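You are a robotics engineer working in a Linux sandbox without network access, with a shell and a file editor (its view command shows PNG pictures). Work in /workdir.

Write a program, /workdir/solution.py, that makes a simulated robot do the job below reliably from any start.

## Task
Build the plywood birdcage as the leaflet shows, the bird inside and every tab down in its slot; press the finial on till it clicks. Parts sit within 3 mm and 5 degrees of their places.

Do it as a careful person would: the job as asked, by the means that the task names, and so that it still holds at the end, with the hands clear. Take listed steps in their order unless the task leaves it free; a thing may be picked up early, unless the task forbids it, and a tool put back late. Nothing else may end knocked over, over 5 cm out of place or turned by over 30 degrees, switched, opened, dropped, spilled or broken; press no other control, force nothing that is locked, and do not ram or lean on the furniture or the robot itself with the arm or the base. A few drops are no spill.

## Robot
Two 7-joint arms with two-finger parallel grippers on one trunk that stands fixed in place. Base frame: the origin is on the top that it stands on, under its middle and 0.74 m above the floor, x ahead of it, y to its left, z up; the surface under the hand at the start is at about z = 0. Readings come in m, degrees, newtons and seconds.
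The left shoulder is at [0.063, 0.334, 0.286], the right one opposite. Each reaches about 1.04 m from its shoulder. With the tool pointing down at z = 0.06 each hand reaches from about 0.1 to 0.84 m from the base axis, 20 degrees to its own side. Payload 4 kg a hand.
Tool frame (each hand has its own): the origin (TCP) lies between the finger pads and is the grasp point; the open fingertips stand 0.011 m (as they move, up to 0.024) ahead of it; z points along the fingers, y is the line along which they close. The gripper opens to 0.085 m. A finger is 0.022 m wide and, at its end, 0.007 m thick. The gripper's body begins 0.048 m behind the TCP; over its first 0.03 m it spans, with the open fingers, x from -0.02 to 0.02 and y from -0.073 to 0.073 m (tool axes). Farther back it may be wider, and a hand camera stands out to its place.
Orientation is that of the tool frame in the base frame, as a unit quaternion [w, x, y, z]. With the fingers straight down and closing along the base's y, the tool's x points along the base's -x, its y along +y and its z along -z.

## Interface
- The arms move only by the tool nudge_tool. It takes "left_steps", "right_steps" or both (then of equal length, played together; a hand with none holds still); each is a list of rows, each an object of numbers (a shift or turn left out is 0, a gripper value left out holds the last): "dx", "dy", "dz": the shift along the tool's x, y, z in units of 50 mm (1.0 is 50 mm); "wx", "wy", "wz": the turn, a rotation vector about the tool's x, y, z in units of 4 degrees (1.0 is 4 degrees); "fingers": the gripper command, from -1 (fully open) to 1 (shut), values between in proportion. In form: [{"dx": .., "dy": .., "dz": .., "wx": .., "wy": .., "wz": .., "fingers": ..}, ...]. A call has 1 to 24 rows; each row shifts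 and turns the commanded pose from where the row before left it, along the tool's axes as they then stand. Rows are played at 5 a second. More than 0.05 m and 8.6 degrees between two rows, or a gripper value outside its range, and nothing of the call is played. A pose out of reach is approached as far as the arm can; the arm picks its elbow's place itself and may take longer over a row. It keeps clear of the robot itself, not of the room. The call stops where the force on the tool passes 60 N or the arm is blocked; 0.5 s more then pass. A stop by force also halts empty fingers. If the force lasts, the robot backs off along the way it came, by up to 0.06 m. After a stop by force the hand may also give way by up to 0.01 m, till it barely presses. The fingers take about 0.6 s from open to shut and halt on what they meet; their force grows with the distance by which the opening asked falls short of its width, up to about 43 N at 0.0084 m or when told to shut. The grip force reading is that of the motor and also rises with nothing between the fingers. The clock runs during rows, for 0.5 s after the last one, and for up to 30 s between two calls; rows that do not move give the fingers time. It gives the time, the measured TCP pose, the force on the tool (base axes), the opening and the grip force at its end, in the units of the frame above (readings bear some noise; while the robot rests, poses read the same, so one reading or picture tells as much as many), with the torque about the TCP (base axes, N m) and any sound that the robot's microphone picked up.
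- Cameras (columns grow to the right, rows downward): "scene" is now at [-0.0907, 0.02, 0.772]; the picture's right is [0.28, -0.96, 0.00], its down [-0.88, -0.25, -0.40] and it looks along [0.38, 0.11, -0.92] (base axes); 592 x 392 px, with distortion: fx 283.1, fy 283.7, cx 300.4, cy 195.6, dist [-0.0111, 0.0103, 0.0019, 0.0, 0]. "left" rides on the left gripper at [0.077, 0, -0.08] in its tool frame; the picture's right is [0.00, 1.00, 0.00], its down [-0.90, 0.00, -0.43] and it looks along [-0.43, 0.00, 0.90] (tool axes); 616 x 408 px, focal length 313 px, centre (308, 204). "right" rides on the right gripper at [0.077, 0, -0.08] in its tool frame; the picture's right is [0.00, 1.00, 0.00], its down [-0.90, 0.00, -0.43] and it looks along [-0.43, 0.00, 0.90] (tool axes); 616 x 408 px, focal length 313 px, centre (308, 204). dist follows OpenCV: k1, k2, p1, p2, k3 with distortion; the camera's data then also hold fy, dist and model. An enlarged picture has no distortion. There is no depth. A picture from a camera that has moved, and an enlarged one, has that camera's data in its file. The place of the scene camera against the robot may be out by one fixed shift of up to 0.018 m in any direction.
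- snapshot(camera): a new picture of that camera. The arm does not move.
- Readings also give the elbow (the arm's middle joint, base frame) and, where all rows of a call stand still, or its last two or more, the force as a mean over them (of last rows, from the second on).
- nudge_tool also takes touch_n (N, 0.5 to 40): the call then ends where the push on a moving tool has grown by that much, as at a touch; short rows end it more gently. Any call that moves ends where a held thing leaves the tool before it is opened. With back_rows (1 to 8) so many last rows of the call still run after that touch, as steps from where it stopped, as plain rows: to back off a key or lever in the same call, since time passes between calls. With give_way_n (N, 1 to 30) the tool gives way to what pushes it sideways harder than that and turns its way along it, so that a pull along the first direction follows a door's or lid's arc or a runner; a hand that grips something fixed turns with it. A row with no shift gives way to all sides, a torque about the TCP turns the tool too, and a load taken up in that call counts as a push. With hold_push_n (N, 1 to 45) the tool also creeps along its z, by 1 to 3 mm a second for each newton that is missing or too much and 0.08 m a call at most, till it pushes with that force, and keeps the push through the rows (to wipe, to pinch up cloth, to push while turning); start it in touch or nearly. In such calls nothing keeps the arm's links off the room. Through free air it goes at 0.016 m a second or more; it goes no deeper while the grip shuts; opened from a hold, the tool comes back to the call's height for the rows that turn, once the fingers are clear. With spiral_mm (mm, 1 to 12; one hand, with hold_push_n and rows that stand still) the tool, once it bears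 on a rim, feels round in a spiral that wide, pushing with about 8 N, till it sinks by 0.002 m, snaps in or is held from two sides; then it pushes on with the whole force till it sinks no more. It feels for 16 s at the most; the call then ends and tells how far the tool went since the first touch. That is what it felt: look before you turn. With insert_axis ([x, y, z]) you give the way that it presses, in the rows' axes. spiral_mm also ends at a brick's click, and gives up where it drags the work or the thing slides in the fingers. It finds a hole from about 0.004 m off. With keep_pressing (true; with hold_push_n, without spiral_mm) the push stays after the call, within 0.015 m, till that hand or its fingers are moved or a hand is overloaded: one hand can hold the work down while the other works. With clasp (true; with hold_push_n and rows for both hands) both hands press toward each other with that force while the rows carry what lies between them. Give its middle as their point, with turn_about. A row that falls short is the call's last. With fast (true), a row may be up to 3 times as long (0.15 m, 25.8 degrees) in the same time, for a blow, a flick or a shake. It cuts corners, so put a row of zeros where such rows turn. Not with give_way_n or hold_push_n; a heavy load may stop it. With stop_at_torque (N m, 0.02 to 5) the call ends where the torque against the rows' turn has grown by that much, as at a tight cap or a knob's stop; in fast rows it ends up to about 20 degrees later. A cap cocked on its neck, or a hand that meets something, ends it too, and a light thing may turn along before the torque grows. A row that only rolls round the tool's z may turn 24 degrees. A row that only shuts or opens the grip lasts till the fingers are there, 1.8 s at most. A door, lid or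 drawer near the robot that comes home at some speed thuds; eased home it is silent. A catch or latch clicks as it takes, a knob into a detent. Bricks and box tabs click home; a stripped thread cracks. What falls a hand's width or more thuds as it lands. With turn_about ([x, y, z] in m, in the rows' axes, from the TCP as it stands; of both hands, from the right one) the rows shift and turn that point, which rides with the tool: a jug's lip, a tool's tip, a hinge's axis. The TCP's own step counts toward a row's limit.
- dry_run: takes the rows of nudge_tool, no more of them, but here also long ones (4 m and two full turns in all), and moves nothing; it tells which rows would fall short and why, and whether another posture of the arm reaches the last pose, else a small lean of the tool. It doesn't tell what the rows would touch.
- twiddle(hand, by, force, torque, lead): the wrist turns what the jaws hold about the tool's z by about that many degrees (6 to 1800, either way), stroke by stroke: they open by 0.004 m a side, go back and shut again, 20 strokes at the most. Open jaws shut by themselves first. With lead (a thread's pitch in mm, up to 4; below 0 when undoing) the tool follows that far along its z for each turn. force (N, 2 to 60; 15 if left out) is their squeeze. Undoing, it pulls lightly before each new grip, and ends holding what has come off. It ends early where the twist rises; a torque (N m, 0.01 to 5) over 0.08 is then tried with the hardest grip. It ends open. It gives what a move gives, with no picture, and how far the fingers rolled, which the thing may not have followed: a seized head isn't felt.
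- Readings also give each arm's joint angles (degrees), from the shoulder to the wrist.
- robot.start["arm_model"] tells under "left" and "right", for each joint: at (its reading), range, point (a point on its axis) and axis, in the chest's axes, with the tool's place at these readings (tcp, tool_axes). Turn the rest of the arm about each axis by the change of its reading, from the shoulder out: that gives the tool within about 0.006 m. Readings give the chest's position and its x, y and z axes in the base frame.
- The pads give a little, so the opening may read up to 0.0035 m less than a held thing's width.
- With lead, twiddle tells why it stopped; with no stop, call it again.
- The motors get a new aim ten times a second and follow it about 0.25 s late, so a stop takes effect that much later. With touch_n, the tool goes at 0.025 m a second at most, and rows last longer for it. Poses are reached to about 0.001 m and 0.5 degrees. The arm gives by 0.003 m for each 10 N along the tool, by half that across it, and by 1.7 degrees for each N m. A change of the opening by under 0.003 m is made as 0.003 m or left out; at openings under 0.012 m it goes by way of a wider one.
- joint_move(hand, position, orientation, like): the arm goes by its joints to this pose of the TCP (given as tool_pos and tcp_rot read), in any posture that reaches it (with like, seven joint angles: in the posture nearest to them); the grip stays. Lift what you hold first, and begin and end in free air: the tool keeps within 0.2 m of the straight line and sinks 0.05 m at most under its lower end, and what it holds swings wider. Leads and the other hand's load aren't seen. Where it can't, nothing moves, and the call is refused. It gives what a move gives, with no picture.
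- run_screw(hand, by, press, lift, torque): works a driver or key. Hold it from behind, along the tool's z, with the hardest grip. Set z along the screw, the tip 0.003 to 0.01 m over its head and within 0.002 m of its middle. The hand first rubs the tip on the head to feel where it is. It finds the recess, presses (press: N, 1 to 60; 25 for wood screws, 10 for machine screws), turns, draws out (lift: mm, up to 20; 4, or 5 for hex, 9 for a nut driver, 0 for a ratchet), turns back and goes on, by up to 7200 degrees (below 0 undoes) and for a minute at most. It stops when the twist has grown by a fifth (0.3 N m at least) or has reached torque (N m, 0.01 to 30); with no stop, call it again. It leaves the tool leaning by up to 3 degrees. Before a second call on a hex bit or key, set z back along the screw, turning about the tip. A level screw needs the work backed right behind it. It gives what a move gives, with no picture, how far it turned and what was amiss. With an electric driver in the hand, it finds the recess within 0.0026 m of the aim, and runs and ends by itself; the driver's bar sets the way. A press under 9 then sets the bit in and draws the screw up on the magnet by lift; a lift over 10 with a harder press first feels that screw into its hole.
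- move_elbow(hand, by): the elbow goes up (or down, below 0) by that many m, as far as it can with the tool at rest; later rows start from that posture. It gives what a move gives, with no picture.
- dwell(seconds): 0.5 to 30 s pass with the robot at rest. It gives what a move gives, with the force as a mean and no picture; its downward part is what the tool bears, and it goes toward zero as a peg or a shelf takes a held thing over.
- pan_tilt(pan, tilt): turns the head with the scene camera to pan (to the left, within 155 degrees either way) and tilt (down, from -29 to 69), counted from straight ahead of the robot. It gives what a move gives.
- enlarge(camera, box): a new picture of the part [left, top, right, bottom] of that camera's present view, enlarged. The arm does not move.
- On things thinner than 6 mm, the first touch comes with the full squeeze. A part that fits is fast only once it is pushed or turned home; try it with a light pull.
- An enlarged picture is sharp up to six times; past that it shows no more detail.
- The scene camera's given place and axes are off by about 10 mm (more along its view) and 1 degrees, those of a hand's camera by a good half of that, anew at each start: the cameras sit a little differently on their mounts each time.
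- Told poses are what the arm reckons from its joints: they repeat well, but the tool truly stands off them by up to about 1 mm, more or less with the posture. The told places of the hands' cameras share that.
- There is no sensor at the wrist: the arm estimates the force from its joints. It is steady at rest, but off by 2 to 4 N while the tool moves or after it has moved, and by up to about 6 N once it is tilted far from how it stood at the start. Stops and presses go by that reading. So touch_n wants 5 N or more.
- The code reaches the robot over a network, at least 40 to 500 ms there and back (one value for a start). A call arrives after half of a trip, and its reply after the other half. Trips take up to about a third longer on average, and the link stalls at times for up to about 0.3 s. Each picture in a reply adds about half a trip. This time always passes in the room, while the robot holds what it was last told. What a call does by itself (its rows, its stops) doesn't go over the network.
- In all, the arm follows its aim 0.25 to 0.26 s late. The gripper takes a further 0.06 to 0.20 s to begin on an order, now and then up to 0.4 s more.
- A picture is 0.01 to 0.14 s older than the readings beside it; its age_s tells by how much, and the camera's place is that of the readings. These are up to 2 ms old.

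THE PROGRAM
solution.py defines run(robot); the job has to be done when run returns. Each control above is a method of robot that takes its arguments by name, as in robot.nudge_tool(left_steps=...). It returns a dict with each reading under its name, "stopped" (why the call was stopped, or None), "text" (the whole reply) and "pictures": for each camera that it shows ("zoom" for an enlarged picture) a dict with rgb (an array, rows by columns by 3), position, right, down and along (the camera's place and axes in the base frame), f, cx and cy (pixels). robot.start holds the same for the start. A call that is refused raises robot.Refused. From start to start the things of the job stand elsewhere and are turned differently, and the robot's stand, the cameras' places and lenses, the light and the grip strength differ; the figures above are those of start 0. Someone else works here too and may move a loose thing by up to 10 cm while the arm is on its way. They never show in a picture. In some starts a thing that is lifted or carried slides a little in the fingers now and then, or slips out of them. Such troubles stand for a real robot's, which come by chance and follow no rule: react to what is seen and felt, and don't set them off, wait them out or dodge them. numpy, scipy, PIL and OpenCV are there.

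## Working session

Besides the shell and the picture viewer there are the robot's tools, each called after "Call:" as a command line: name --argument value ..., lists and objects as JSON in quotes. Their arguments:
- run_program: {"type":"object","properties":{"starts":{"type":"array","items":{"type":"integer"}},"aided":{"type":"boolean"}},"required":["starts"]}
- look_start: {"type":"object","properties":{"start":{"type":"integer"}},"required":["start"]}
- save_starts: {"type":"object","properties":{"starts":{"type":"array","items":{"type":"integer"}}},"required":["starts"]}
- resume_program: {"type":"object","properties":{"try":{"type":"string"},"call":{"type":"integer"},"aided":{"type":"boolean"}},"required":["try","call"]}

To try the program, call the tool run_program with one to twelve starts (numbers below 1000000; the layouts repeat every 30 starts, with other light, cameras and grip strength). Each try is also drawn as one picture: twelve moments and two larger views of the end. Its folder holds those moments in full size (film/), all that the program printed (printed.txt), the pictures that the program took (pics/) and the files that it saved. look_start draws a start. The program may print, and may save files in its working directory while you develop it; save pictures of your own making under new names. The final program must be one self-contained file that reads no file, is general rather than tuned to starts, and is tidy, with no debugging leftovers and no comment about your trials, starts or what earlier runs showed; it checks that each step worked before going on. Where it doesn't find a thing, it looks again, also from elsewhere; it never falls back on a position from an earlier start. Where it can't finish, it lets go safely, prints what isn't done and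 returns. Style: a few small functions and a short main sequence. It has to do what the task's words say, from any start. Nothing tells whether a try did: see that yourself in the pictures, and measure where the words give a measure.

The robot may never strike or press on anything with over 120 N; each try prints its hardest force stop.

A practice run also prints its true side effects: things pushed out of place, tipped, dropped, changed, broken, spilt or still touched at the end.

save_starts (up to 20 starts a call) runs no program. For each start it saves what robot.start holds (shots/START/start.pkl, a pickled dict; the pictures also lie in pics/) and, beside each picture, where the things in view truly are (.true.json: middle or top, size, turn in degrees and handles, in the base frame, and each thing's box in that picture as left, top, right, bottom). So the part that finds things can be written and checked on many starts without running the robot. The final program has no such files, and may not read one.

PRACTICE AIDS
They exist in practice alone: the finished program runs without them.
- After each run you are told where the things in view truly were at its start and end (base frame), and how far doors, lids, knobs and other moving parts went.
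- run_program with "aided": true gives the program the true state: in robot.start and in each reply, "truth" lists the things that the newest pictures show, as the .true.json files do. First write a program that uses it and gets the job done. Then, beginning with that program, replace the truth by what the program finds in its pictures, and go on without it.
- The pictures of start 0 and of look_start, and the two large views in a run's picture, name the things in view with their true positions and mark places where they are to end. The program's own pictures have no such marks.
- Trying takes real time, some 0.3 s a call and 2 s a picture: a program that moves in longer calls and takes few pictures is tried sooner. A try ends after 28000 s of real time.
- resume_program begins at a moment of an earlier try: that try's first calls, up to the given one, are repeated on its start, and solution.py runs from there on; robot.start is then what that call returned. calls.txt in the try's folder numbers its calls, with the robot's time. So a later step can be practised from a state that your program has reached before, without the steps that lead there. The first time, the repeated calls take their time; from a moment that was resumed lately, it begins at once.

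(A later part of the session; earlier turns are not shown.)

```bash
cd /workdir; sed -n 1,470p dev/s3.py
```

```text
# ---------------------------------------------------------------- finding things

REGION = np.array([(x, y, 0) for x in (0.08, 0.66) for y in (-0.42, 0.48)])     # where the hands can work


def patches(pic, mask, z):
    """The patches of a mask as rectangles at the level z: pose (long side along y) and area."""
    for contour in cv2.findContours(mask.astype(np.uint8), cv2.RETR_EXTERNAL, cv2.CHAIN_APPROX_NONE)[0]:
        middle, (w, h), angle = cv2.minAreaRect(pic.on_plane(contour[:, 0], z)[:, :2].astype(np.float32))
        yield shift(*middle) @ turn(z=angle + 90 * (w > h)), w * h


def likeness(pic, things, thing):
    """How well the picture shows wood and teal where the thing, with its load, has them: -1 to 1."""
    colour, _, number, firsts = render(pic, things)
    own = np.array([False] + [t.rides_on(thing) for t in things])[np.searchsorted(firsts, number, "right")]
    agreement = np.clip(pic.tint(0, 2) / 0.1, -1, 1) * np.sign(colour[..., 0] - colour[..., 2])
    return agreement[own].sum() / max(1, own.sum())


def best_of(thing, guesses, judge, least=0.0):
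    """Puts the thing at each guess, lets `judge` improve and rate it, and keeps the best. Returns its
    rating; if none reaches `least`, the thing stays where it was and the rating is 0."""
    best = 0.0, thing.pose
    for guess in guesses:
        thing.pose = guess
        rating = judge()
        if rating > max(best[0], least):
            best = rating, thing.pose
    rating, thing.pose = best
    return rating


def lookouts(cell):
    """Ways to take a picture of the table: the scene camera, then the hands' cameras from above."""
    yield cell.overview
    for x, y, yaw in ((0.42, 0.12, 180), (0.42, -0.14, 180), (0.28, 0.12, 0), (0.28, -0.14, 0)):
        hand = cell.hands[y < 0]
        cell.use(hand)
        hand.travel(shift(x, y, 0.32) @ turn(z=yaw) @ DOWN)
        yield hand.look


def find(cell, thing, spot):
    if not any(spot(cell, look, thing) for look in lookouts(cell)):
        raise Trouble(f"the {thing.name} was not found")


def spot_base(cell, look, base):
    """Whether the plinth, the stand or the board shows anywhere in a view of the table."""
    def judge():
        scan(pic, cell.things, base, spread(35, 35, rz=45 if base.name == "plinth" else 12), 5 * MM)
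        return scan(pic, cell.things, base, spread(5, 5, rz=4), 2 * MM) * likeness(pic, cell.things, base)
    pic = look(REGION)
    wood = cv2.morphologyEx((np.abs(pic.tint(0, 2)) > 0.14).astype(np.uint8), cv2.MORPH_OPEN, np.ones((5, 5)))
    area, before = np.prod((base.shape.high - base.shape.low)[:2]), level(base.pose)
    places = [T for T, size in patches(pic, wood, 0.015) if 0.7 * area < size]
    if base.name == "plinth":
        guesses = [T @ turn(z=90 * round(heading((inv(T) @ before)[:, 0]) / 90)) for T in places]
    else:
        guesses = [T @ turn(z=a) for T in places for a in (0, 180)]
    return best_of(base, [before] + guesses, judge, 0.3) > 0


def locate(cell, pic, base, span, wanted=None):
    """Finds a base that stands within `span` of where it was believed. Returns the share of its edges found."""
    def judge():
        scan(pic, cell.things, base, spread(6, 6, rz=3), 1.2 * MM, wanted=wanted)
        return fit(pic, cell.things, base, spread(3, 3, 0.3, 0.03, 0.03, 2), 2.5 * MM, wanted=wanted)
    guesses = [level(base.pose)]
    if span > 10 * MM:
        base.pose = guesses[0]
        scan(pic, cell.things, base, spread(span / MM, span / MM, rz=20), 5 * MM, wanted=wanted)
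        guesses, base.pose = guesses + [base.pose], guesses[0]
    return best_of(base, guesses, judge, 0.45)


def viewpoint(hand, place, wrist, offset):
    """A pose with the fingers down, so far from a place in its own frame, and the wrist rolled by about so much."""
    poses = [shift(*place) @ turn(z=yaw) @ DOWN @ shift(*offset) for yaw in range(0, 360, 10)]
    angles, margin = hand.arm.solve(poses)
    return poses[(np.abs(angles[:, 6] - wrist * DEG) + 10 * (margin < 3 * DEG)).argmin()]


def calibrate(cell, hand, plinth):
    """Works out where the hand's camera really sits, from views of the plinth from all round."""
    def misfit(x):
        true = shift(*x[6:8]) @ level(plinth.pose) @ turn(z=x[8] / DEG)
        errors = [amount(inv(true @ shift(z=0.018)) @ told @ motion(x[:6]) @ seen @ shift(z=0.018)) for told, seen in views]
        return np.r_[(errors / spread(1, 1, 1, 0.4, 0.4, 0.4)).ravel(), x[:6] / spread(40, 40, 40, 8, 8, 8)]
    views = []
    cell.use(hand)
    hand.travel(viewpoint(hand, plinth.pose[:3, 3], -135, (0.025, 0, -TRAVEL_HEIGHT)))
    locate(cell, hand.look(), plinth, 0.11)
    for wrist, aside in product((-135, -45, 45, 135), (-0.06, 0.06)):
        hand.travel(viewpoint(hand, plinth.pose[:3, 3], wrist, (0.025, aside, -0.17)), 0.17)
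        pic = hand.look(plinth.extent(20 * MM))
        scan(pic, cell.things, plinth, spread(25, 25, 15, rz=3), 3 * MM)
        if min(fit(pic, cell.things, plinth, spread(20, 20, 20, 2, 2, 2), reach) for reach in (5 * MM, 2 * MM)) > 0.5:
            views.append((pic.pose, inv(pic.pose) @ plinth.pose))
        plinth.pose = level(plinth.pose)
    if len(views) < 6:
        raise Trouble(f"the {hand.side} camera lost sight of the plinth")
    result = least_squares(misfit, np.zeros(9), x_scale=MM)
    if np.abs(result.fun).max() > 2:
        raise Trouble(f"the {hand.side} camera's views of the plinth disagree")
    hand.mount = hand.mount @ motion(result.x[:6])
    plinth.pose = shift(*result.x[6:8]) @ plinth.pose @ turn(z=result.x[8] / DEG)


def align_overview(cell, plinth):
    """Shifts the scene camera so that it shows the plinth where the hands found it."""
    true = plinth.pose
    if not spot_base(cell, cell.overview, plinth) or norm((true - plinth.pose)[:3, 3]) > 0.05:
        raise Trouble("the scene camera and the hands disagree about the plinth")
    change = shift(*(true - plinth.pose)[:3, 3])
    for name in BASES:
        cell.named(name).pose = change @ cell.named(name).pose
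    cell.correction, plinth.pose = change @ cell.correction, true


def map_clutter(cell, pic):
    """Maps whatever else stands on the table: for each place, how far it lies inside such a thing (below 0: outside)."""
    def largest(mask):
        labels = cv2.connectedComponents(mask.astype(np.uint8), connectivity=4)[1]
        return labels == np.bincount(labels[mask > 0]).argmax()
    shade = np.log(cv2.GaussianBlur(pic.rgb.mean(2), (0, 0), 1) + 10)
    table = largest(cv2.erode((np.hypot(*np.gradient(shade)) < 0.018).astype(np.uint8), np.ones((3, 3))))
    known = cv2.dilate(((render(pic, cell.things)[1] > 0) | (pic.yellow > 0.5)).astype(np.uint8), np.ones((9, 9)))
    free = largest(cv2.dilate(table | known, np.ones((7, 7)))).astype(np.uint8)
    axes = np.arange(0, 1.3, 3 * MM), np.arange(-0.9, 0.9, 3 * MM)
    places = np.dstack(np.meshgrid(*axes, [0], indexing="ij"))
    free = sample(free, pic.pixels(apply(inv(pic.pose), places)), cv2.INTER_NEAREST)
    depth = (distance_transform_edt(1 - free) - distance_transform_edt(free)) * 3 * MM
    cell.clutter = RegularGridInterpolator(axes, depth, bounds_error=False, fill_value=-1)


def ground(cell, place):
    """The height of the table, or of the flat top that lies over it at this place."""
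    tops = [thing for thing in map(cell.named, ("roof frame", *BASES)) if thing.base is not None or thing.name in BASES]
    return max([0.0] + [apply(top.pose, top.shape.high)[2] for top in tops
                        if (np.abs(apply(inv(top.pose), place)[:2]) < top.shape.high[:2]).all()])


def resting(tilt, height):
    """The finial over the origin, with its axis tilted and the middle of its weight that many millimetres up."""
    return shift(z=height * MM) @ turn(y=tilt) @ shift(z=-0.011)


LYING = resting(102, 8.8)
FINIAL_RESTS = [LYING, resting(90, 9), resting(0, 11), resting(180, 17)]


def under(cell, finial):
    """The frame on the ground in which the finial rests."""
    place = apply(finial.pose, np.array([0, 0, 0.011]))
    return shift(*place[:2], ground(cell, place)) @ turn(z=heading(finial.pose[:, 1]) - 90)


def in_region(cell, place):
    return cell.clutter(place[:2]) < 0.011 and (place.clip(REGION[0], REGION[-1]) == place)[:2].all()


def yellow_places(cell, pic):
    """Where something small and yellow rests. The leaflet's drawings of the finial count as clutter."""
    found = [np.r_[T[:2, 3], z] for z in (0, 0.016, 0.114) for T, size in patches(pic, pic.yellow > 0.5, z + 0.01)
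             if 120e-6 < size < 1200e-6]
    return [place for place in found if abs(ground(cell, place) - place[2]) < 4 * MM and in_region(cell, place)]


def locate_finial(cell, pic, finial, span):
    """Finds the loose finial within `span` of where it was believed. Returns how well its outline covers the yellow."""
    def judge():
        scan(pic, things, finial, spread(6, 6, rz=23 * (abs(finial.pose[2, 2]) < 0.5)), 0.8 * MM, under(cell, finial))
        fit(pic, things, finial, spread(3, 3, 0.1, 0, 0.3, 10), 1.5 * MM, under(cell, finial))
        _, _, number, firsts = render(pic, things)
        drawn = number >= firsts[-1]
        seen = np.isin(labels, labels[drawn & (labels > 0)])
        return (drawn & seen).sum() / max(1, (drawn | seen).sum())
    things, here = [cell.working.tool, finial], under(cell, finial)
    labels = cv2.connectedComponents((pic.yellow > 0.5).astype(np.uint8))[1]
    guesses = [here @ rest for rest in FINIAL_RESTS if abs(rest[2, 2] - finial.pose[2, 2]) < 0.5]
    if span > 10 * MM:
        rests = [turn(z=yaw) @ LYING for yaw in range(0, 360, 45)] + FINIAL_RESTS[2:]
        guesses = [shift(*place[:2], ground(cell, place)) @ rest
                   for place in yellow_places(cell, pic) if norm(place[:2] - here[:2, 3]) < span for rest in rests]
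    return best_of(finial, guesses, judge, 0.55)


def spot_finial(cell, look, finial):
    """Whether the finial rests anywhere in a view of the table."""
    before = finial.pose
    for place in sorted(yellow_places(cell, look(REGION)), key=lambda place: norm(place - cell.named("plinth").middle)):
        finial.pose = shift(*place) @ LYING
        if locate_finial(cell, look(finial.extent(0.03)), finial, 0.025):
            return True
    finial.pose = before
    return False


def lying(part, tilts=((0, 0),), step=15):
    """Poses in which the part rests over the origin: at these tilts from lying flat, and turned every way."""
    if part.name == "finial":
        return [turn(z=yaw) @ LYING for yaw in range(0, 360, step)]
    flat = (np.eye(4) if part.name == "roof frame" else inv(UPRIGHT)) @ shift(*-(part.shape.low + part.shape.high) / 2)
    poses = [turn(z=yaw) @ turn(*tilt) @ turn(y=face) @ flat
             for yaw, tilt, face in product(range(0, 360, step), tilts, (0, 180) if part.name == "bird" else (0,))]
    return [shift(z=-apply(T, part.shape.point)[:, 2].min()) @ T for T in poses]


def locate_fallen(cell, pic, part, span):
    """Finds a fallen part within `span` of where it was believed. Returns the share of its edges found."""
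    def judge():
        if scan(pic, things, part, spread(span / MM, span / MM, rz=7), max(span / 10, 1.2 * MM), shift(*part.middle)) < 0.3:
            return 0.0
        for reach in (span / 6, 2 * MM):
            share = fit(pic, things, part, spread(1, 1, 0.7, 0.7, 0.7, 1) * span / (3 * MM), reach, shift(*part.middle))
        return share * (apply(part.pose, part.shape.point)[:, 2].min() > -5 * MM)
    things = [cell.working.tool, part]
    if span < 10 * MM:
        return best_of(part, [part.pose], judge, 0.35)
    place = shift(*part.middle[:2], max(ground(cell, part.middle), 0.014) - 0.005)
    for angles, least in (((0, 18), 0.6), ((0, 18, 38, 55, 70, 85), 0.5)):
        tilts = {tilt for a in angles for tilt in ((a, 0), (-a, 0), (0, a), (0, -a))}
        share = best_of(part, [place @ rest for rest in lying(part, tilts)], judge, least)
        if share:
            return share
    return 0.0


def changes(cell, job):
    """Where the scene camera shows something new since the job began, the likeliest place first."""
    pic = cell.overview(REGION)
    new = np.abs(cv2.GaussianBlur(pic.rgb - job.before.rgb, (0, 0), 1)).max(2) > 0.15 * pic.grey.mean()
    new &= cv2.dilate(render(pic, job.berths[:1])[1], np.ones((7, 7))) == 0
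    new = cv2.morphologyEx(cv2.erode(new.astype(np.uint8), np.ones((2, 2))), cv2.MORPH_CLOSE, np.ones((7, 7)))
    found = [(min(size, 2000e-6) / (0.1 + norm((T[:3, 3] - job.part.middle)[:2])), T[:3, 3])
             for T, size in patches(pic, new, 0.015) if size > 200e-6]
    return [place for _, place in sorted(found, key=lambda patch: -patch[0]) if in_region(cell, place)]


def look_down(cell, part):
    """A hand's picture from above of where the part is believed to be."""
    hand = cell.hands[int(part.middle[1] < 0)]
    cell.use(hand)
    hand.travel(viewpoint(hand, part.middle * (1, 1, 0), 0, (0.02, 0, -TRAVEL_HEIGHT)))
    return hand.look(part.extent(0.035) if part.name == "finial" else part.middle + 0.085 * np.c_[box(2, 2), np.zeros(4)])


def search(cell, job):
    """Finds a loose part, and notes if it has dropped into its seat or back into its home."""
    part = job.part
    if part.name == "finial":
        if part.middle[0] < 0 or not locate_finial(cell, look_down(cell, part), part, 0.04):
            find(cell, part, spot_finial)
            if not locate_finial(cell, look_down(cell, part), part, 0.04):
                raise Trouble("the finial is not where it was")
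        return
    home, seat = job.berths[0], job.places[0]
    for place in [*changes(cell, job)[:3], part.middle, seat.middle, (seat.middle + home.middle) / 2, home.middle]:
        part.pose = shift(*place - part.middle) @ part.pose
        if locate_fallen(cell, look_down(cell, part), part, 0.03):
            for berth in filter(part.coincides, job.berths):
                part.put(berth.base, berth.pose)
            return
    part.put(home.base, home.pose)
    raise Trouble(f"the {part.name} was not found")


def sight(cell, hand, thing, span, wanted=None):
    """Looks for a thing that is not held, with whatever it stands on. Returns the picture."""
    pic, root = hand.look(None if span > 10 * MM else thing.extent(30 * MM)), thing.root
    if not (locate(cell, pic, root, span, wanted) if root.name in BASES else
            (locate_finial if root.name == "finial" else locate_fallen)(cell, pic, root, span)):
        raise Trouble(f"the {root.name} is not where it was")
    return pic


# ---------------------------------------------------------------- choosing a grip

@dataclass(eq=False)
class Handling:
    """How a kind of part is held and put in. Lengths are in millimetres, in the part's frame."""
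    grips: list                 # tool poses, the best first
    width: float                # between the fingers
    turns: tuple = (0,)         # degrees about the upright by which the seated part may be turned
    pegs: list = ()             # the points that enter the seat first; with none, the part is just set down
    play: tuple = (0.4, 0.4)    # how far they may be off, along x and y
    depth: float = 0            # how far the part then sinks
    clear: float = 0            # the height at which it is clear of its seat
    beside: tuple = None        # a place beside the seat where it comes to rest
    aside: tuple = (0, 0, 0)    # where the tool goes, in its own frame, to see the seat past the part
    proud: float = 2.2          # how far it may stand proud of its seat when it is let go
    stands: bool = False        # whether it stands on a flat top between open fingers
    spins: tuple = (0,)         # degrees about its axis by which the part may be taken to be turned
    gape: float = 14            # how much wider than the part the fingers open
    low: bool = False           # whether the part is pinched off the ground


def pinches(places, leans):
    """Grips across the faces of an upright part."""
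    return [shift(x * MM, 0, z * MM) @ turn(y=lean) @ turn(z=flip) @ DOWN
            for lean in leans for x, z in places for flip in (0, 180)]


def off_ground(name, frames, width, gape, leans):
    """The handling of a lying part. The frames lie on the ground under the places where it is pinched,
    with x toward its top; the fingers lean that way, and their corners come down to the ground."""
    grips = [frame @ shift(-0.011 * np.cos(lean * DEG) * np.clip(lean / 45, -1, 1), 0, 0.011 * abs(np.sin(lean * DEG)) + 0.002)
             @ turn(y=lean) @ turn(z=flip) @ DOWN @ shift(z=-fingertip(width * MM))
             for lean in leans for frame in frames for flip in (0, 180)]
    return replace(HANDLING[name], grips=grips, width=width, turns=(0,), beside=None, aside=(0, 0, 0),
                   proud=4, gape=gape, low=True)


def faces(places, thickness):
    """Frames on the ground under these places of a part that lies on its front or its back."""
    return [place @ turn(z=a) @ turn(x=-90) @ turn(z=-90) @ shift(z=-thickness * MM / 2) for place in places for a in (0, 180)]


def bands(angles):
    """Such frames under an arch, so many degrees up from its feet."""
    return faces([turn(z=a) @ shift(0.0415 * np.cos(t * DEG), 0, 0.038 * np.sin(t * DEG)) @ turn(y=-t)
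                  for t in angles for a in (0, 180)], 4)


WALL = Handling(pinches([(0, 87)], (0, 12, -12)) + pinches([(0, 87), (20, 87), (-20, 87)], (24, -24, 36, -36)),
                4, (0, 180), [(-21, 0, -13), (21, 0, -13)], (0.6, 0.45), 13, 13, (6, 6, 13), stands=True)
ARCH = Handling(pinches([(0, 52)], (0, 12, -12)),
                4, (0, 180), [(-41.5, 0, -5), (41.5, 0, -5)], (0.6, 0.35), 5, 5, (0, 8, 5), stands=True)
HANDLING = {
    "bird": Handling(pinches([(0, 58)], (0, 12, -12)), 6, (0,), [(0, 0, -9)], (0.4, 0.4), 9, 9, (6, 6, 9)),
    "door": WALL,
    "side": WALL,
    "roof frame": Handling([turn(z=a) @ shift(0, 0.04, 0.0185) @ turn(z=flip) @ DOWN
                            for a in (0, 90, 180, 270) for flip in (0, 180)], 28, (0, 180),
                           np.c_[np.vstack(fourfold(np.array([(20, 42)]))), np.zeros(4)], (0.4, 0.4), 7, 7, (6, 6, 7), (0, 110, 0)),
    "slotted arch": ARCH,
    "spiked arch": replace(ARCH, grips=pinches([(18, 46), (-18, 46)], (0,)), clear=20, beside=(0, 42, 5)),
    "finial": Handling([shift(z=fingertip(0.018) + 0.001) @ DOWN], 18, range(0, 360, 30), [(0, 0, 0)], (0.4, 0.4), 9, 9,
                       proud=5, spins=range(0, 360, 30)),
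}
WALL_HOLDS = [(faces([shift(z=z * MM) for z in (75, 55, 30)], 4), 78, 7), (faces([shift(z=-0.013)], 4), 44, 12)]
ARCH_HOLDS = [(bands([40]), 18.3, 8), (bands([15, 65]), 19, 10)]
HOLDS = {       # on lying parts: frames, width and gape. The first hold serves to raise the part.
    "bird": [(faces([shift(z=0.016)], 12), 12, 12), (faces([shift(z=0.047) @ turn(y=a) for a in (90, 270)], 6), 26, 12)],
    "door": WALL_HOLDS,
    "side": WALL_HOLDS,
    "roof frame": [([turn(z=a) @ shift(y=0.04) for a in (0, 90, 180, 270)], 28, 12)],
    "slotted arch": ARCH_HOLDS,
    "spiked arch": ARCH_HOLDS,
    "finial": [([inv(LYING) @ shift(0.002)], 18, 14), ([inv(LYING) @ shift(x * MM) for x in (-4, -10, 6)], 18, 10),
               ([inv(LYING) @ shift(0.003) @ turn(z=a) for a in range(0, 180, 12)], 28, 10)],
}
RAISING = {name: off_ground(name, *holds[0], (0,) if name == "roof frame" else (45, 55, 35)) for name, holds in HOLDS.items()}
RAISING["bird"].turns, RAISING["finial"].turns, RAISING["finial"].spins = range(0, 180, 45), range(0, 360, 30), (0,)
RAISING["finial"].pegs = RAISING["roof frame"].pegs = ()
LAYING = {name: [replace(off_ground(name, *hold, (0, 20, -20) if k else (0, 20, -20, 45, -45)), pegs=())
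                 for k, hold in enumerate(holds)] for name, holds in HOLDS.items()}


@dataclass(eq=False)
class Job:
    """A part, the places where it may go, and the way chosen to put it there."""
    part: Thing
    places: list                # stand-ins for the part
    guide: list                 # the things by which the seat is sighted, if not by its base
    how: Handling
    berths: list = ()           # all the places that hold such a part up, its home first
    before: Picture = None      # the table as the job began
    tried: list = field(default_factory=list)

    def __post_init__(self):
        self.seats = [place.at(place.base, place.local @ turn(z=a)) for place in self.places for a in self.how.turns]
        self.opening = (self.how.width + self.how.gape) * MM
        self.hand = self.grip = self.seat = self.origin = None

    @property
    def base(self):
        return self.seat.base

    @property
    def held(self):
        return self.hand is not None and self.part.base is self.hand.tool

    def goal(self, height=0.0):
        """The part's pose so many millimetres over its seat."""
        return shift(z=height * MM) @ self.seat.pose

    def over(self, height):
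        """The tool's pose that holds the part there."""
        return self.goal(height) @ inv(self.part.local)

    def beside(self, height):
        """The part's pose at that height, a little outside its seat."""
        x, y, _ = np.array(self.how.beside) * MM
        return self.goal(height) @ shift(x, -y if inv(self.seat.local)[1, 3] > 0 else y)

    def aside(self, grip):
        """The tool's way aside; across the fingers it leads to the side where the part sticks out."""
        x, y, z = np.array(self.how.aside) * MM
        return shift(x, y * np.sign(inv(grip)[1, 3]), z)


def hand_balls(gap):
    """Balls (x, y, z, radius) in the tool's frame that fill the fingers, the body, the camera and the wrist."""
    g, tip = gap / 2 / MM, fingertip(gap) / MM
    finger = [(x, g + 3.5, tip - z, 3.5) for x in (-7.5, 0, 7.5) for z in (3.5, 10)]
    finger += [(0, g + 7, tip - 18, 10), (0, g + 11, tip - 34, 13), (0, g + 20, tip - 55, 17), (0, 50, -63, 22)]
    half = finger + [(0, 20, -63, 22), (77, 28, -88, 23), (77, 28, -133, 23)]
    wrist = [(77, 0, -88, 23)] + [(0, 0, z, 48) for z in range(-115, -330, -40)]
    return np.array(half + [(x, -y, z, r) for x, y, z, r in half] + wrist) * MM


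def from_kit(cell, part, points):
    """How far each point is from the robot's columns and from the kit, this part left out."""
    columns = [np.zeros(2)] + [hand.arm.point[1, :2] for hand in cell.hands]
    distance = np.min([norm(points[..., :2] - column, axis=-1) - 0.075 for column in columns], 0)
    for thing in cell.things[len(cell.hands):]:
        local, shape = apply(inv(thing.pose), points), thing.shape
        if thing.name in BASES:
            distance = np.minimum(distance, norm(local - local.clip(shape.low, shape.high), axis=-1))
        elif thing is not part:
            distance = np.minimum(distance, shape.tree.query(local, distance_upper_bound=0.1)[0])
    return distance


def from_clutter(cell, points):
    """How far each point is from the clutter. That lies within its outline as the scene camera saw it,
    and is taken to be no steeper in front than a leaning leaflet."""
    eye, z = cell.lens.pose[:3, 3], points[..., 2:].clip(0, 0.5)
    away, nearer = points[..., :2] - eye[:2], 1 - z / eye[2]
    foot = points[..., :2] - unit(away) * np.maximum(z - 0.016, 0) / 2.4
    return -np.minimum(0.9 * cell.clutter(foot), nearer[..., 0] * cell.clutter(eye[:2] + away / nearer))


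def room(cell, part, poses, balls, clutter):
    """For each tool pose, the least distance of the balls from other things, in radii. The clutter
    is known only roughly, so it never counts for less than 0.8."""
    centres = np.array([apply(T, balls[:, :3]) for T in poses])
    ratio = (np.minimum(centres[..., 2], from_kit(cell, part, centres)) / balls[:, 3]).min(1)
    if clutter:
        rough = (from_clutter(cell, centres) / balls[:, 3]).min(1)
        ratio = np.minimum(ratio, np.maximum(rough, 0.8 + 0.2 / (5 - 4 * np.minimum(rough, 1))))
    return ratio


def merit(cell, job, hand, poses, aside=np.eye(4)):
    """How well a hand reaches each tool pose and the way there: 1 at best, below 0 where it can't."""
    rating = np.minimum((room(cell, job.part, poses, hand_balls(job.opening), job.how.low) - 0.79) / 0.36, 1)
    free = np.flatnonzero(rating > 0)
    if len(free):
        way = [pose for T in np.array(poses)[free] for pose in (T, raised(T @ BACK), T @ aside, raised(T @ aside))]
        angles, margin = hand.arm.solve(way)
        wraps = np.ptp(angles.reshape(-1, 4, 7), axis=1).max(1) > 2.5
        rating[free] = np.minimum(rating[free], margin.reshape(-1, 4).min(1) / (18 * DEG) - 20 * wraps)
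    return rating


def ratings(cell, job, poses):
    """For each hand, grip, pose and seat: how well the part can be taken from that pose to that seat."""
    table = np.zeros((len(cell.hands), len(job.how.grips), len(poses), len(job.seats)))
    for (h, hand), (k, grip) in product(enumerate(cell.hands), enumerate(job.how.grips)):
        taking = merit(cell, job, hand, np.array(poses) @ grip)
        if taking.max() > 0 and job.seats:
            placing = merit(cell, job, hand, [seat.pose @ grip for seat in job.seats], job.aside(grip))
            table[h, k] = np.minimum(taking[:, None], placing)
    return table
```

```bash
cd /workdir; sed -n 471,860p dev/s3.py
```

```text
def plan(cell, job, least):
    """Chooses the hand, the grip and the seat; what was tried in vain counts for less. Returns whether any choice will do."""
    def appeal(choice):
        h, k, p, s = choice
        way = amount(inv(poses[p]) @ job.seats[s].pose)
        return (table[h, k, p, s] + 0.08 * (cell.hands[h] is cell.working) - 0.08 * np.sqrt(k)
                - 0.8 * norm(way[:3]) - 0.025 * norm(way[3:]))
    poses = [job.part.pose @ turn(z=a) for a in job.how.spins]
    table = ratings(cell, job, poses)
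    for how, h, k, place in job.tried:
        if how is job.how and norm(place - job.part.middle) < 6 * MM:
            table[h] *= 0.85
            table[h, k] *= 0.85
    if (table > least).any():
        h, k, p, s = max(zip(*np.nonzero(table > least)), key=appeal)
        job.hand, job.grip, job.part.pose, job.seat = cell.hands[h], job.how.grips[k], poses[p], job.seats[s]
        job.tried.append((job.how, h, k, job.part.middle))
    return (table > least).any()


def spare_places(cell, job, rests):
    """Poses on the bare table, near the part and in one of these rests, from which the job can be done with ease."""
    part, spots = job.part, np.array(list(product(np.arange(0.17, 0.58, 0.04), np.arange(-0.32, 0.33, 0.04), [0.01])))
    need = norm(part.shape.high - part.shape.low) / 2 + 0.012
    spots = spots[np.minimum(from_kit(cell, part, spots), from_clutter(cell, spots)) > need]
    spots, found = spots[norm(spots - part.middle, axis=1).argsort()], []
    for k in range(0, len(spots), 10):
        poses = [shift(x, y) @ rest @ turn(z=a) for x, y, _ in spots[k:k + 10] for rest in rests for a in job.how.spins]
        best = ratings(cell, job, poses).max((0, 1, 3), initial=0).reshape(-1, len(job.how.spins)).max(1)
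        found += [T for T, rating in zip(poses[::len(job.how.spins)], best) if rating > 0.6]
        if len(found) >= 8:
            break
    return [part.at(None, T) for T in found]


def moves(cell, job):
    """The job, then moves toward it for a lying part, each with the least rating that it must have. The finial
    is stood up on the table, any other part in a berth; with no room for that, it is first laid elsewhere."""
    yield job, 0.15
    part, how = job.part, RAISING[job.part.name]
    if part.base is None:
        vacant = [berth for berth in job.berths if all(norm(thing.middle - berth.middle) > 0.02 for thing in cell.things
                                                       if thing is not part and thing.base is not None)]
        places = vacant if len(how.pegs) else job.berths[:2] or spare_places(cell, job, [shift(z=0.004)])
        raising = replace(job, places=places, guide=(), how=how)
        yield raising, 0.35
        places = spare_places(cell, raising, lying(part, step=30))
        yield from ((replace(job, places=places, how=how), 0.15) for how in LAYING[part.name])


def next_move(cell, job):
    """The first move that has room to spare, or else the first that only just fits."""
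    for spare in (1, 0):
        for move, least in moves(cell, job):
            if plan(cell, move, spare * least):
                return move
    raise Trouble(f"no hand can take the {job.part.name}")


# ---------------------------------------------------------------- handling the parts

def grasp(job):
    """Goes the last way to the part, grips it and lifts it a little."""
    hand, part, grip = job.hand, job.part, job.grip
    hand.move(part.pose @ grip, step=8 * MM, touch_n=8)
    if hand.off(part.pose @ grip) > 3.5 * MM:
        raise Trouble(f"the fingers did not get down to the {part.name}")
    if job.how.low:
        hand.move(shift(z=-0.004) @ hand.pose, step=2 * MM, touch_n=6)
    hand.fingers(0)
    if not min(job.how.width - 3.5, 0.5 * job.how.width) < hand.gap / MM < 1.1 * job.how.width + 1.5:
        raise Trouble(f"the {part.name} was missed")
    part.put(hand.tool, hand.pose @ motion(amount(inv(hand.pose) @ part.pose @ grip) * [1, 0, 1, 0, 1, 0]) @ inv(grip))
    hand.go(shift(z=0.03) @ hand.pose, step=8 * MM)


def pick(cell, job):
    """Looks at the part, and at its base from high up and from close by, and takes it."""
    hand, part, grip = job.hand, job.part, job.grip
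    others = [thing for thing in cell.things if thing.rides_on(part.root) and thing is not part]
    cell.use(hand)
    hand.fingers(job.opening)
    if part.base:
        hand.travel(raised(part.pose @ grip @ BACK))
        sight(cell, hand, part, 0.12, others)
        if merit(cell, job, hand, [part.pose @ grip])[0] < -0.05:
            raise Trouble(f"the {part.name} has been moved")
    hand.travel(raised(part.pose @ grip @ BACK))
    hand.go(part.pose @ grip @ BACK, **({} if part.base else {"touch_n": 10}))
    pic = sight(cell, hand, part, 6 * MM, others)
    if part.base:
        scan(pic, cell.things, part, spread(5, 5, rz=5) if part.name == "roof frame" else spread(rx=3, ry=2), 0.8 * MM)
        if fit(pic, cell.things, part, spread(0.5, 0.5, 0.3, 0.5, 0.5, 0.5), 1.5 * MM) < 0.4:
            part.put(None, part.pose)
            raise Trouble(f"the {part.name} is not in its place")
    job.origin = part.at(part.base, part.local)
    hand.go(part.pose @ grip @ shift(z=-0.04), within=1.2 * MM)
    grasp(job)


def carry(cell, job, goal):
    """Takes the held part to over a tool pose, no higher than it has to."""
    hand, load = job.hand, apply(job.part.local, job.part.shape.point[::15])
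    balls = np.vstack([hand_balls(hand.gap), np.c_[load, np.zeros(len(load))]]) + (0, 0, 0, 0.025)
    cell.use(hand)
    direct = hand.way(hand.pose, goal)
    for height in np.linspace(0.04, TRAVEL_HEIGHT, 12):
        way = [raised(T, height) for T in direct]
        if room(cell, job.part, way, balls, True).min() > 1:
            break
    hand.go(*way, within=4 * MM)


def let_go(job, seat):
    job.hand.fingers(job.opening)
    job.part.put(seat.base, seat.pose)
    job.hand.go(job.hand.pose @ BACK, step=0.02)


def set_down(cell, job, seat):
    """Carries the held part to a place, lowers it till it or the fingers touch, and lets go."""
    hand, goal = job.hand, seat.pose @ inv(job.part.local)
    carry(cell, job, shift(z=0.025) @ goal)
    hand.go(shift(z=0.025) @ goal, step=0.02, touch_n=10)
    for force in (7, 12):
        if (hand.pose - goal)[2, 3] > 2 * MM:
            hand.move(shift(z=-0.004) @ goal, step=2.5 * MM, touch_n=force)
    let_go(job, seat)


def lower(job, height, force):
    """Lets the held part straight down till it touches, at most to 6 mm under `height`. Returns
    its height over its seat, in millimetres."""
    def now():
        return (job.part.pose - job.goal())[2, 3] / MM
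    job.hand.move(shift(z=(height - 6 - now()) * MM) @ job.hand.pose, step=2.5 * MM, touch_n=force)
    return now()


def feel_slide(job):
    """Sets the held part down beside its seat, to feel how far it has slid in the fingers."""
    part, height = job.part, job.how.beside[2]
    job.hand.go(job.beside(job.how.clear + 28) @ inv(part.local), step=0.02, touch_n=10)
    slide = lower(job, height, 7) - height - 0.5
    if slide < -5:
        raise Trouble(f"the {part.name} met nothing beside its seat")
    part.pose = shift(z=-slide * MM) @ part.pose


def regrip(cell, job):
    """Lets the part that rests beside its seat right itself between the open fingers, and takes it afresh."""
    job.hand.fingers(0.012)
    job.part.put(job.base, job.beside(job.how.beside[2]))
    scan(job.hand.look(job.part.extent(15 * MM)), cell.things, job.part, spread(x=4), 0.4 * MM)
    grasp(job)


def sight_seat(cell, job):
    """Measures the seat in a picture that shows the part as well. Returns the picture."""
    guide = job.guide or [job.base]
    pic = job.hand.look(np.vstack([thing.extent(10 * MM) for thing in (job.part, *guide)]))
    if not locate(cell, pic, job.base.root, 5 * MM, guide):
        raise Trouble(f"the {job.base.root.name} is not where it was")
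    return pic


def measure_plate(cell, job, afresh):
    """Measures the seat, and how the part hangs in the fingers. One that is held off its middle turns as it slides."""
    hand, part = job.hand, job.part
    feel_slide(job)
    lopsided = abs(apply(job.grip, np.array([0, 0, 0.012]))[0]) > 3 * MM
    if job.how.stands and (afresh or lopsided and norm((part.local @ job.grip)[:3, 3]) > 2.2 * MM):
        regrip(cell, job)
        feel_slide(job)
    hand.go(shift(z=0.012) @ hand.pose, job.over(job.how.clear + 12) @ job.aside(job.grip), step=0.02)
    pic, frame = sight_seat(cell, job), shift(*(hand.pose - part.pose)[:3, 3]) @ part.pose
    if job.how.stands:      # seen on edge, it shows only how it sits across the fingers
        fit(pic, cell.things, part, spread(y=0.2, rx=0.2, rz=0.2), 0.8 * MM, frame)
    else:
        scan(pic, cell.things, part, spread(3, ry=3), 0.4 * MM, frame)
        fit(pic, cell.things, part, spread(0.5, 0.2, 0.05, 0.2, 0.5, 0.2), 0.8 * MM, frame)


def measure_raised(cell, job, afresh):
    """Measures the seat, and how a part that was pinched off the ground hangs in the fingers."""
    job.hand.go(job.over(job.how.clear + 25), step=0.02, touch_n=10)
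    pic, frame = sight_seat(cell, job), job.hand.pose @ shift(z=fingertip(job.hand.gap))
    scan(pic, cell.things, job.part, spread(8, 0, 8, ry=10), 1.2 * MM, frame)
    for reach in (3 * MM, 1 * MM):
        fit(pic, cell.things, job.part, spread(2, 0.5, 2, 2, 2, 2), reach, frame)


def measure_finial(cell, job, afresh):
    """Measures the spike, and how far the finial has slid down in the fingers."""
    job.hand.go(job.over(36), step=0.02, touch_n=10)
    pic = sight_seat(cell, job)
    fit(pic, cell.things, job.base, spread(0.2, 0.1), 1 * MM)
    scan(pic, cell.things, job.part, spread(z=11), 0.5 * MM)


def settle(job, height, offset):
    """Brings the held part's pegs over their seat. The arm moves in steps of about a millimetre, so
    this tries neighbouring steps till one is near enough."""
    hand, pegs, play = job.hand, np.array(job.how.pegs) * MM, np.array(job.how.play) * MM
    goal = job.goal(height) @ shift(*np.array(offset) * MM)
    for k in range(14):
        error = inv(goal) @ job.part.pose
        miss, twist = apply(error, pegs) - pegs, amount(error)[3:]
        if (np.abs(miss[:, :2]) < play * (1 + 0.12 * k)).all() and abs(miss[:, 2].mean()) < 1.2 * MM and norm(twist) < 0.8 * DEG:
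            return
        back = np.r_[-miss.mean(0), -twist * (np.abs(twist) > 0.3 * DEG)]
        if norm(back[:3]) < 1.2 * MM:
            back[:3] = 0.7 * back[:3] + np.r_[0.6 * play * (np.cos(2.4 * k), np.sin(2.4 * k)), 0]
        about = goal @ shift(*pegs.mean(0) + miss.mean(0))
        if hand.move(about @ motion(back) @ inv(about) @ hand.pose, step=5 * MM, touch_n=6):
            return


def insert(cell, job):
    """Carries the held part to its seat, lines it up and lets it down; where it misses, it tries close by."""
    hand, how, before = job.hand, job.how, job.goal()
    measure = measure_raised if how.low else measure_plate if how.beside else measure_finial
    carry(cell, job, job.over(how.clear + 40) @ job.aside(job.grip))
    if not how.low:
        sight(cell, hand, job.base, 0.12)
    if norm((job.goal() - before)[:3, 3]) > 0.01:
        carry(cell, job, job.over(how.clear + 40) @ job.aside(job.grip))
    for k, offset in enumerate([(0, 0), (0, 0), (0, 0), (0, 1), (0, -1), (1.2, 0), (-1.2, 0), (2.2, 0), (-2.2, 0)]):
        measure(cell, job, afresh=k in (2, 5))
        hand.go(job.over(how.clear + 8), step=0.02)
        for height in sorted({how.clear, how.depth}, reverse=True):
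            settle(job, height + 4, offset)
        if any(lower(job, 0, force) < how.proud for force in (7, 12)):
            return let_go(job, job.seat)
        hand.go(shift(z=(how.clear + 5) * MM) @ hand.pose, step=5 * MM)
    set_down(cell, job, job.origin)
    raise Trouble(f"the {job.part.name} does not go in")


def press(cell, job):
    """Presses the finial down with the shut fingertips till it clicks."""
    hand, above = job.hand, job.goal(42) @ job.grip
    for force in (15, 22, 30):
        if not cell.clicked:
            hand.go(above, step=0.02, touch_n=10)
            hand.fingers(0)
            hand.move(shift(z=-(19 + 0.35 * force) * MM) @ above, step=2.5 * MM, touch_n=force)
            hand.go(above, step=0.02)
    hand.fingers(job.opening)


def sits_right(cell, job):
    """Looks from aside whether the part sits in its seat as it should."""
    hand, part, start = job.hand, job.part, job.goal(70) @ job.grip
    views = [start @ shift(y=y) for y in (-0.07, 0.07)]
    hand.go(start, views[hand.arm.solve(views)[1].argmax()])
    pic, part.pose = hand.look(np.vstack([job.base.extent(8 * MM), part.extent(12 * MM)])), job.goal()
    locate(cell, pic, part.root, 4 * MM, [t for t in cell.things if t.rides_on(job.base) and t is not part])
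    scan(pic, cell.things, part, spread(z=job.how.depth), 0.5 * MM)
    share = fit(pic, cell.things, part, spread(0.3, 0.2, 1, 0.7, 0.7, 3 if part.name == "bird" else 0.3), 1.5 * MM)
    error = amount(inv(job.goal()) @ part.pose)
    seated = share > 0.35 and abs(error[2]) < 2 * MM and norm(error[3:]) < 3.5 * DEG
    if seated:
        part.pose = job.goal()
    return seated


def finish(cell, job):
    """Presses the part home if it is the finial, and checks it. Returns whether the job is done."""
    if job.hand.off(job.goal() @ job.grip @ BACK) > 0.02:
        cell.use(job.hand)
        job.hand.travel(raised(job.goal() @ job.grip @ job.aside(job.grip)))
        sight(cell, job.hand, job.base, 0.12)
    if job.part.name == "finial":
        press(cell, job)
    return sits_right(cell, job) and (cell.clicked or job.part.name != "finial")


def put_in(cell, job):
    """Takes a job on from wherever it stands, through as many moves as it needs."""
    part = job.part
    job.before = job.before or cell.overview(REGION)
    for _ in range(5):
        if part.base is None:
            search(cell, job)
        if not (cell.move and cell.move.held):
            if part.base and any(map(part.coincides, job.seats)) and finish(cell, job):
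                return
            cell.move, cell.clicked = next_move(cell, job), False
            pick(cell, cell.move)
        if len(cell.move.how.pegs):
            insert(cell, cell.move)
        else:
            set_down(cell, cell.move, cell.move.seat)
    raise Trouble(f"the {part.name} is not in yet")


def regroup(cell):
    """After a step has failed: sees to the grip, gets the hands out of the way and finds the bases afresh."""
    hand, move = cell.working, cell.move
    if move and move.held:
        move.hand.fingers(0)
        if move.hand.gap < 0.8 * MM:
            below = [seat for seat in (move.seat, move.origin) if norm((seat.pose - move.part.pose)[:2, 3]) < 0.01]
            move.part.put(*((below[0].base, below[0].pose) if below else (None, move.part.pose)))
    if move and not move.held and hand is move.hand:
        hand.fingers(max(hand.gap, move.opening))
        hand.move(hand.pose @ BACK, step=0.02)
    pic = cell.overview(REGION)
    for base in map(cell.named, BASES):
        before = base.pose
        locate(cell, pic, base, 0.12)
        if norm((base.pose - before)[:3, 3]) < 6 * MM:      # the hands' cameras have measured it better
            base.pose = before


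def persist(cell, step, *arguments):
    """Does a step, in several attempts if need be."""
    for attempt in range(15):
        try:
            if attempt:
                regroup(cell)
            return step(cell, *arguments)
        except Trouble as trouble:
            print(f"Setback: {trouble}.")
    raise Trouble("too many setbacks")


def withdraw(cell):
    """Sets down whatever is held, and parks the hands."""
    if cell.move and cell.move.held:
        set_down(cell, cell.move, cell.move.origin)
    for hand in cell.hands:
        hand.park()


# ---------------------------------------------------------------- the job

def unpack(cell):
    """Sets up the models of the kit as it comes. Returns the leaflet's steps."""
    def step(part, base, seat, guide=()):
        return Job(part, [part.at(base, seat)], guide, HANDLING[part.name])
    board, stand, plinth = (cell.add(name, None, shift(x=-1) @ turn(z=-90)) for name in BASES)
    walls = [cell.add("side" if k else "door", stand, shift(0, -0.09 + 0.06 * k, 0.018)) for k in range(4)]
    bird, roof, slotted, spiked = (cell.add(name, board, shift(*np.array(place) * MM)) for name, place in (
        ("bird", (-25, 7.5, 14)), ("roof frame", (0, -82.5, 22)),
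        ("slotted arch", (0, 62.5, 14)), ("spiked arch", (0, 122.5, 14))))
    jobs = [step(bird, plinth, shift(z=0.018)),
            *(step(wall, plinth, turn(z=a) @ shift(0, -0.042, 0.018)) for wall, a in zip(walls, (0, 90, 270, 180))),
            step(roof, plinth, shift(z=0.108), walls),
            step(slotted, roof, shift(z=0.006)),
            step(spiked, roof, shift(z=0.006) @ turn(z=90))]
    for job in jobs:
        alike = [job] + [other for other in jobs if other is not job and other.how.pegs is job.how.pegs]
        job.berths = [job.part.at(place.base, place.local @ turn(z=a))
                      for other in alike for place in (other.part, *other.places) for a in (0, 180)]
    return jobs + [step(cell.add("finial", None, shift(x=-1)), spiked, shift(z=0.048), [roof, slotted, spiked])]


def survey(cell):
    """Finds the kit, and gets the three cameras to agree with the arms."""
    plinth = cell.named("plinth")
    for hand in cell.hands:
        persist(cell, lambda _: hand.swing(PARKED))
    for name in BASES:
        persist(cell, find, cell.named(name), spot_base)
    for hand in cell.hands:
        persist(cell, calibrate, hand, plinth)
    persist(cell, align_overview, plinth)
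    map_clutter(cell, cell.overview(REGION))
    spot_finial(cell, cell.overview, cell.named("finial"))


def run(robot):
    cell = Cell(robot)
    jobs = unpack(cell)
    try:
        survey(cell)
        while jobs:
            persist(cell, put_in, jobs[0])
            print(f"The {jobs.pop(0).part.name} is in.")
    except Trouble as trouble:
        print(f"Stopped: {trouble}. Not done: {', '.join(job.part.name for job in jobs)}.")
    try:
        withdraw(cell)
    except Trouble as trouble:
        print(f"The hands could not be withdrawn: {trouble}.")
```

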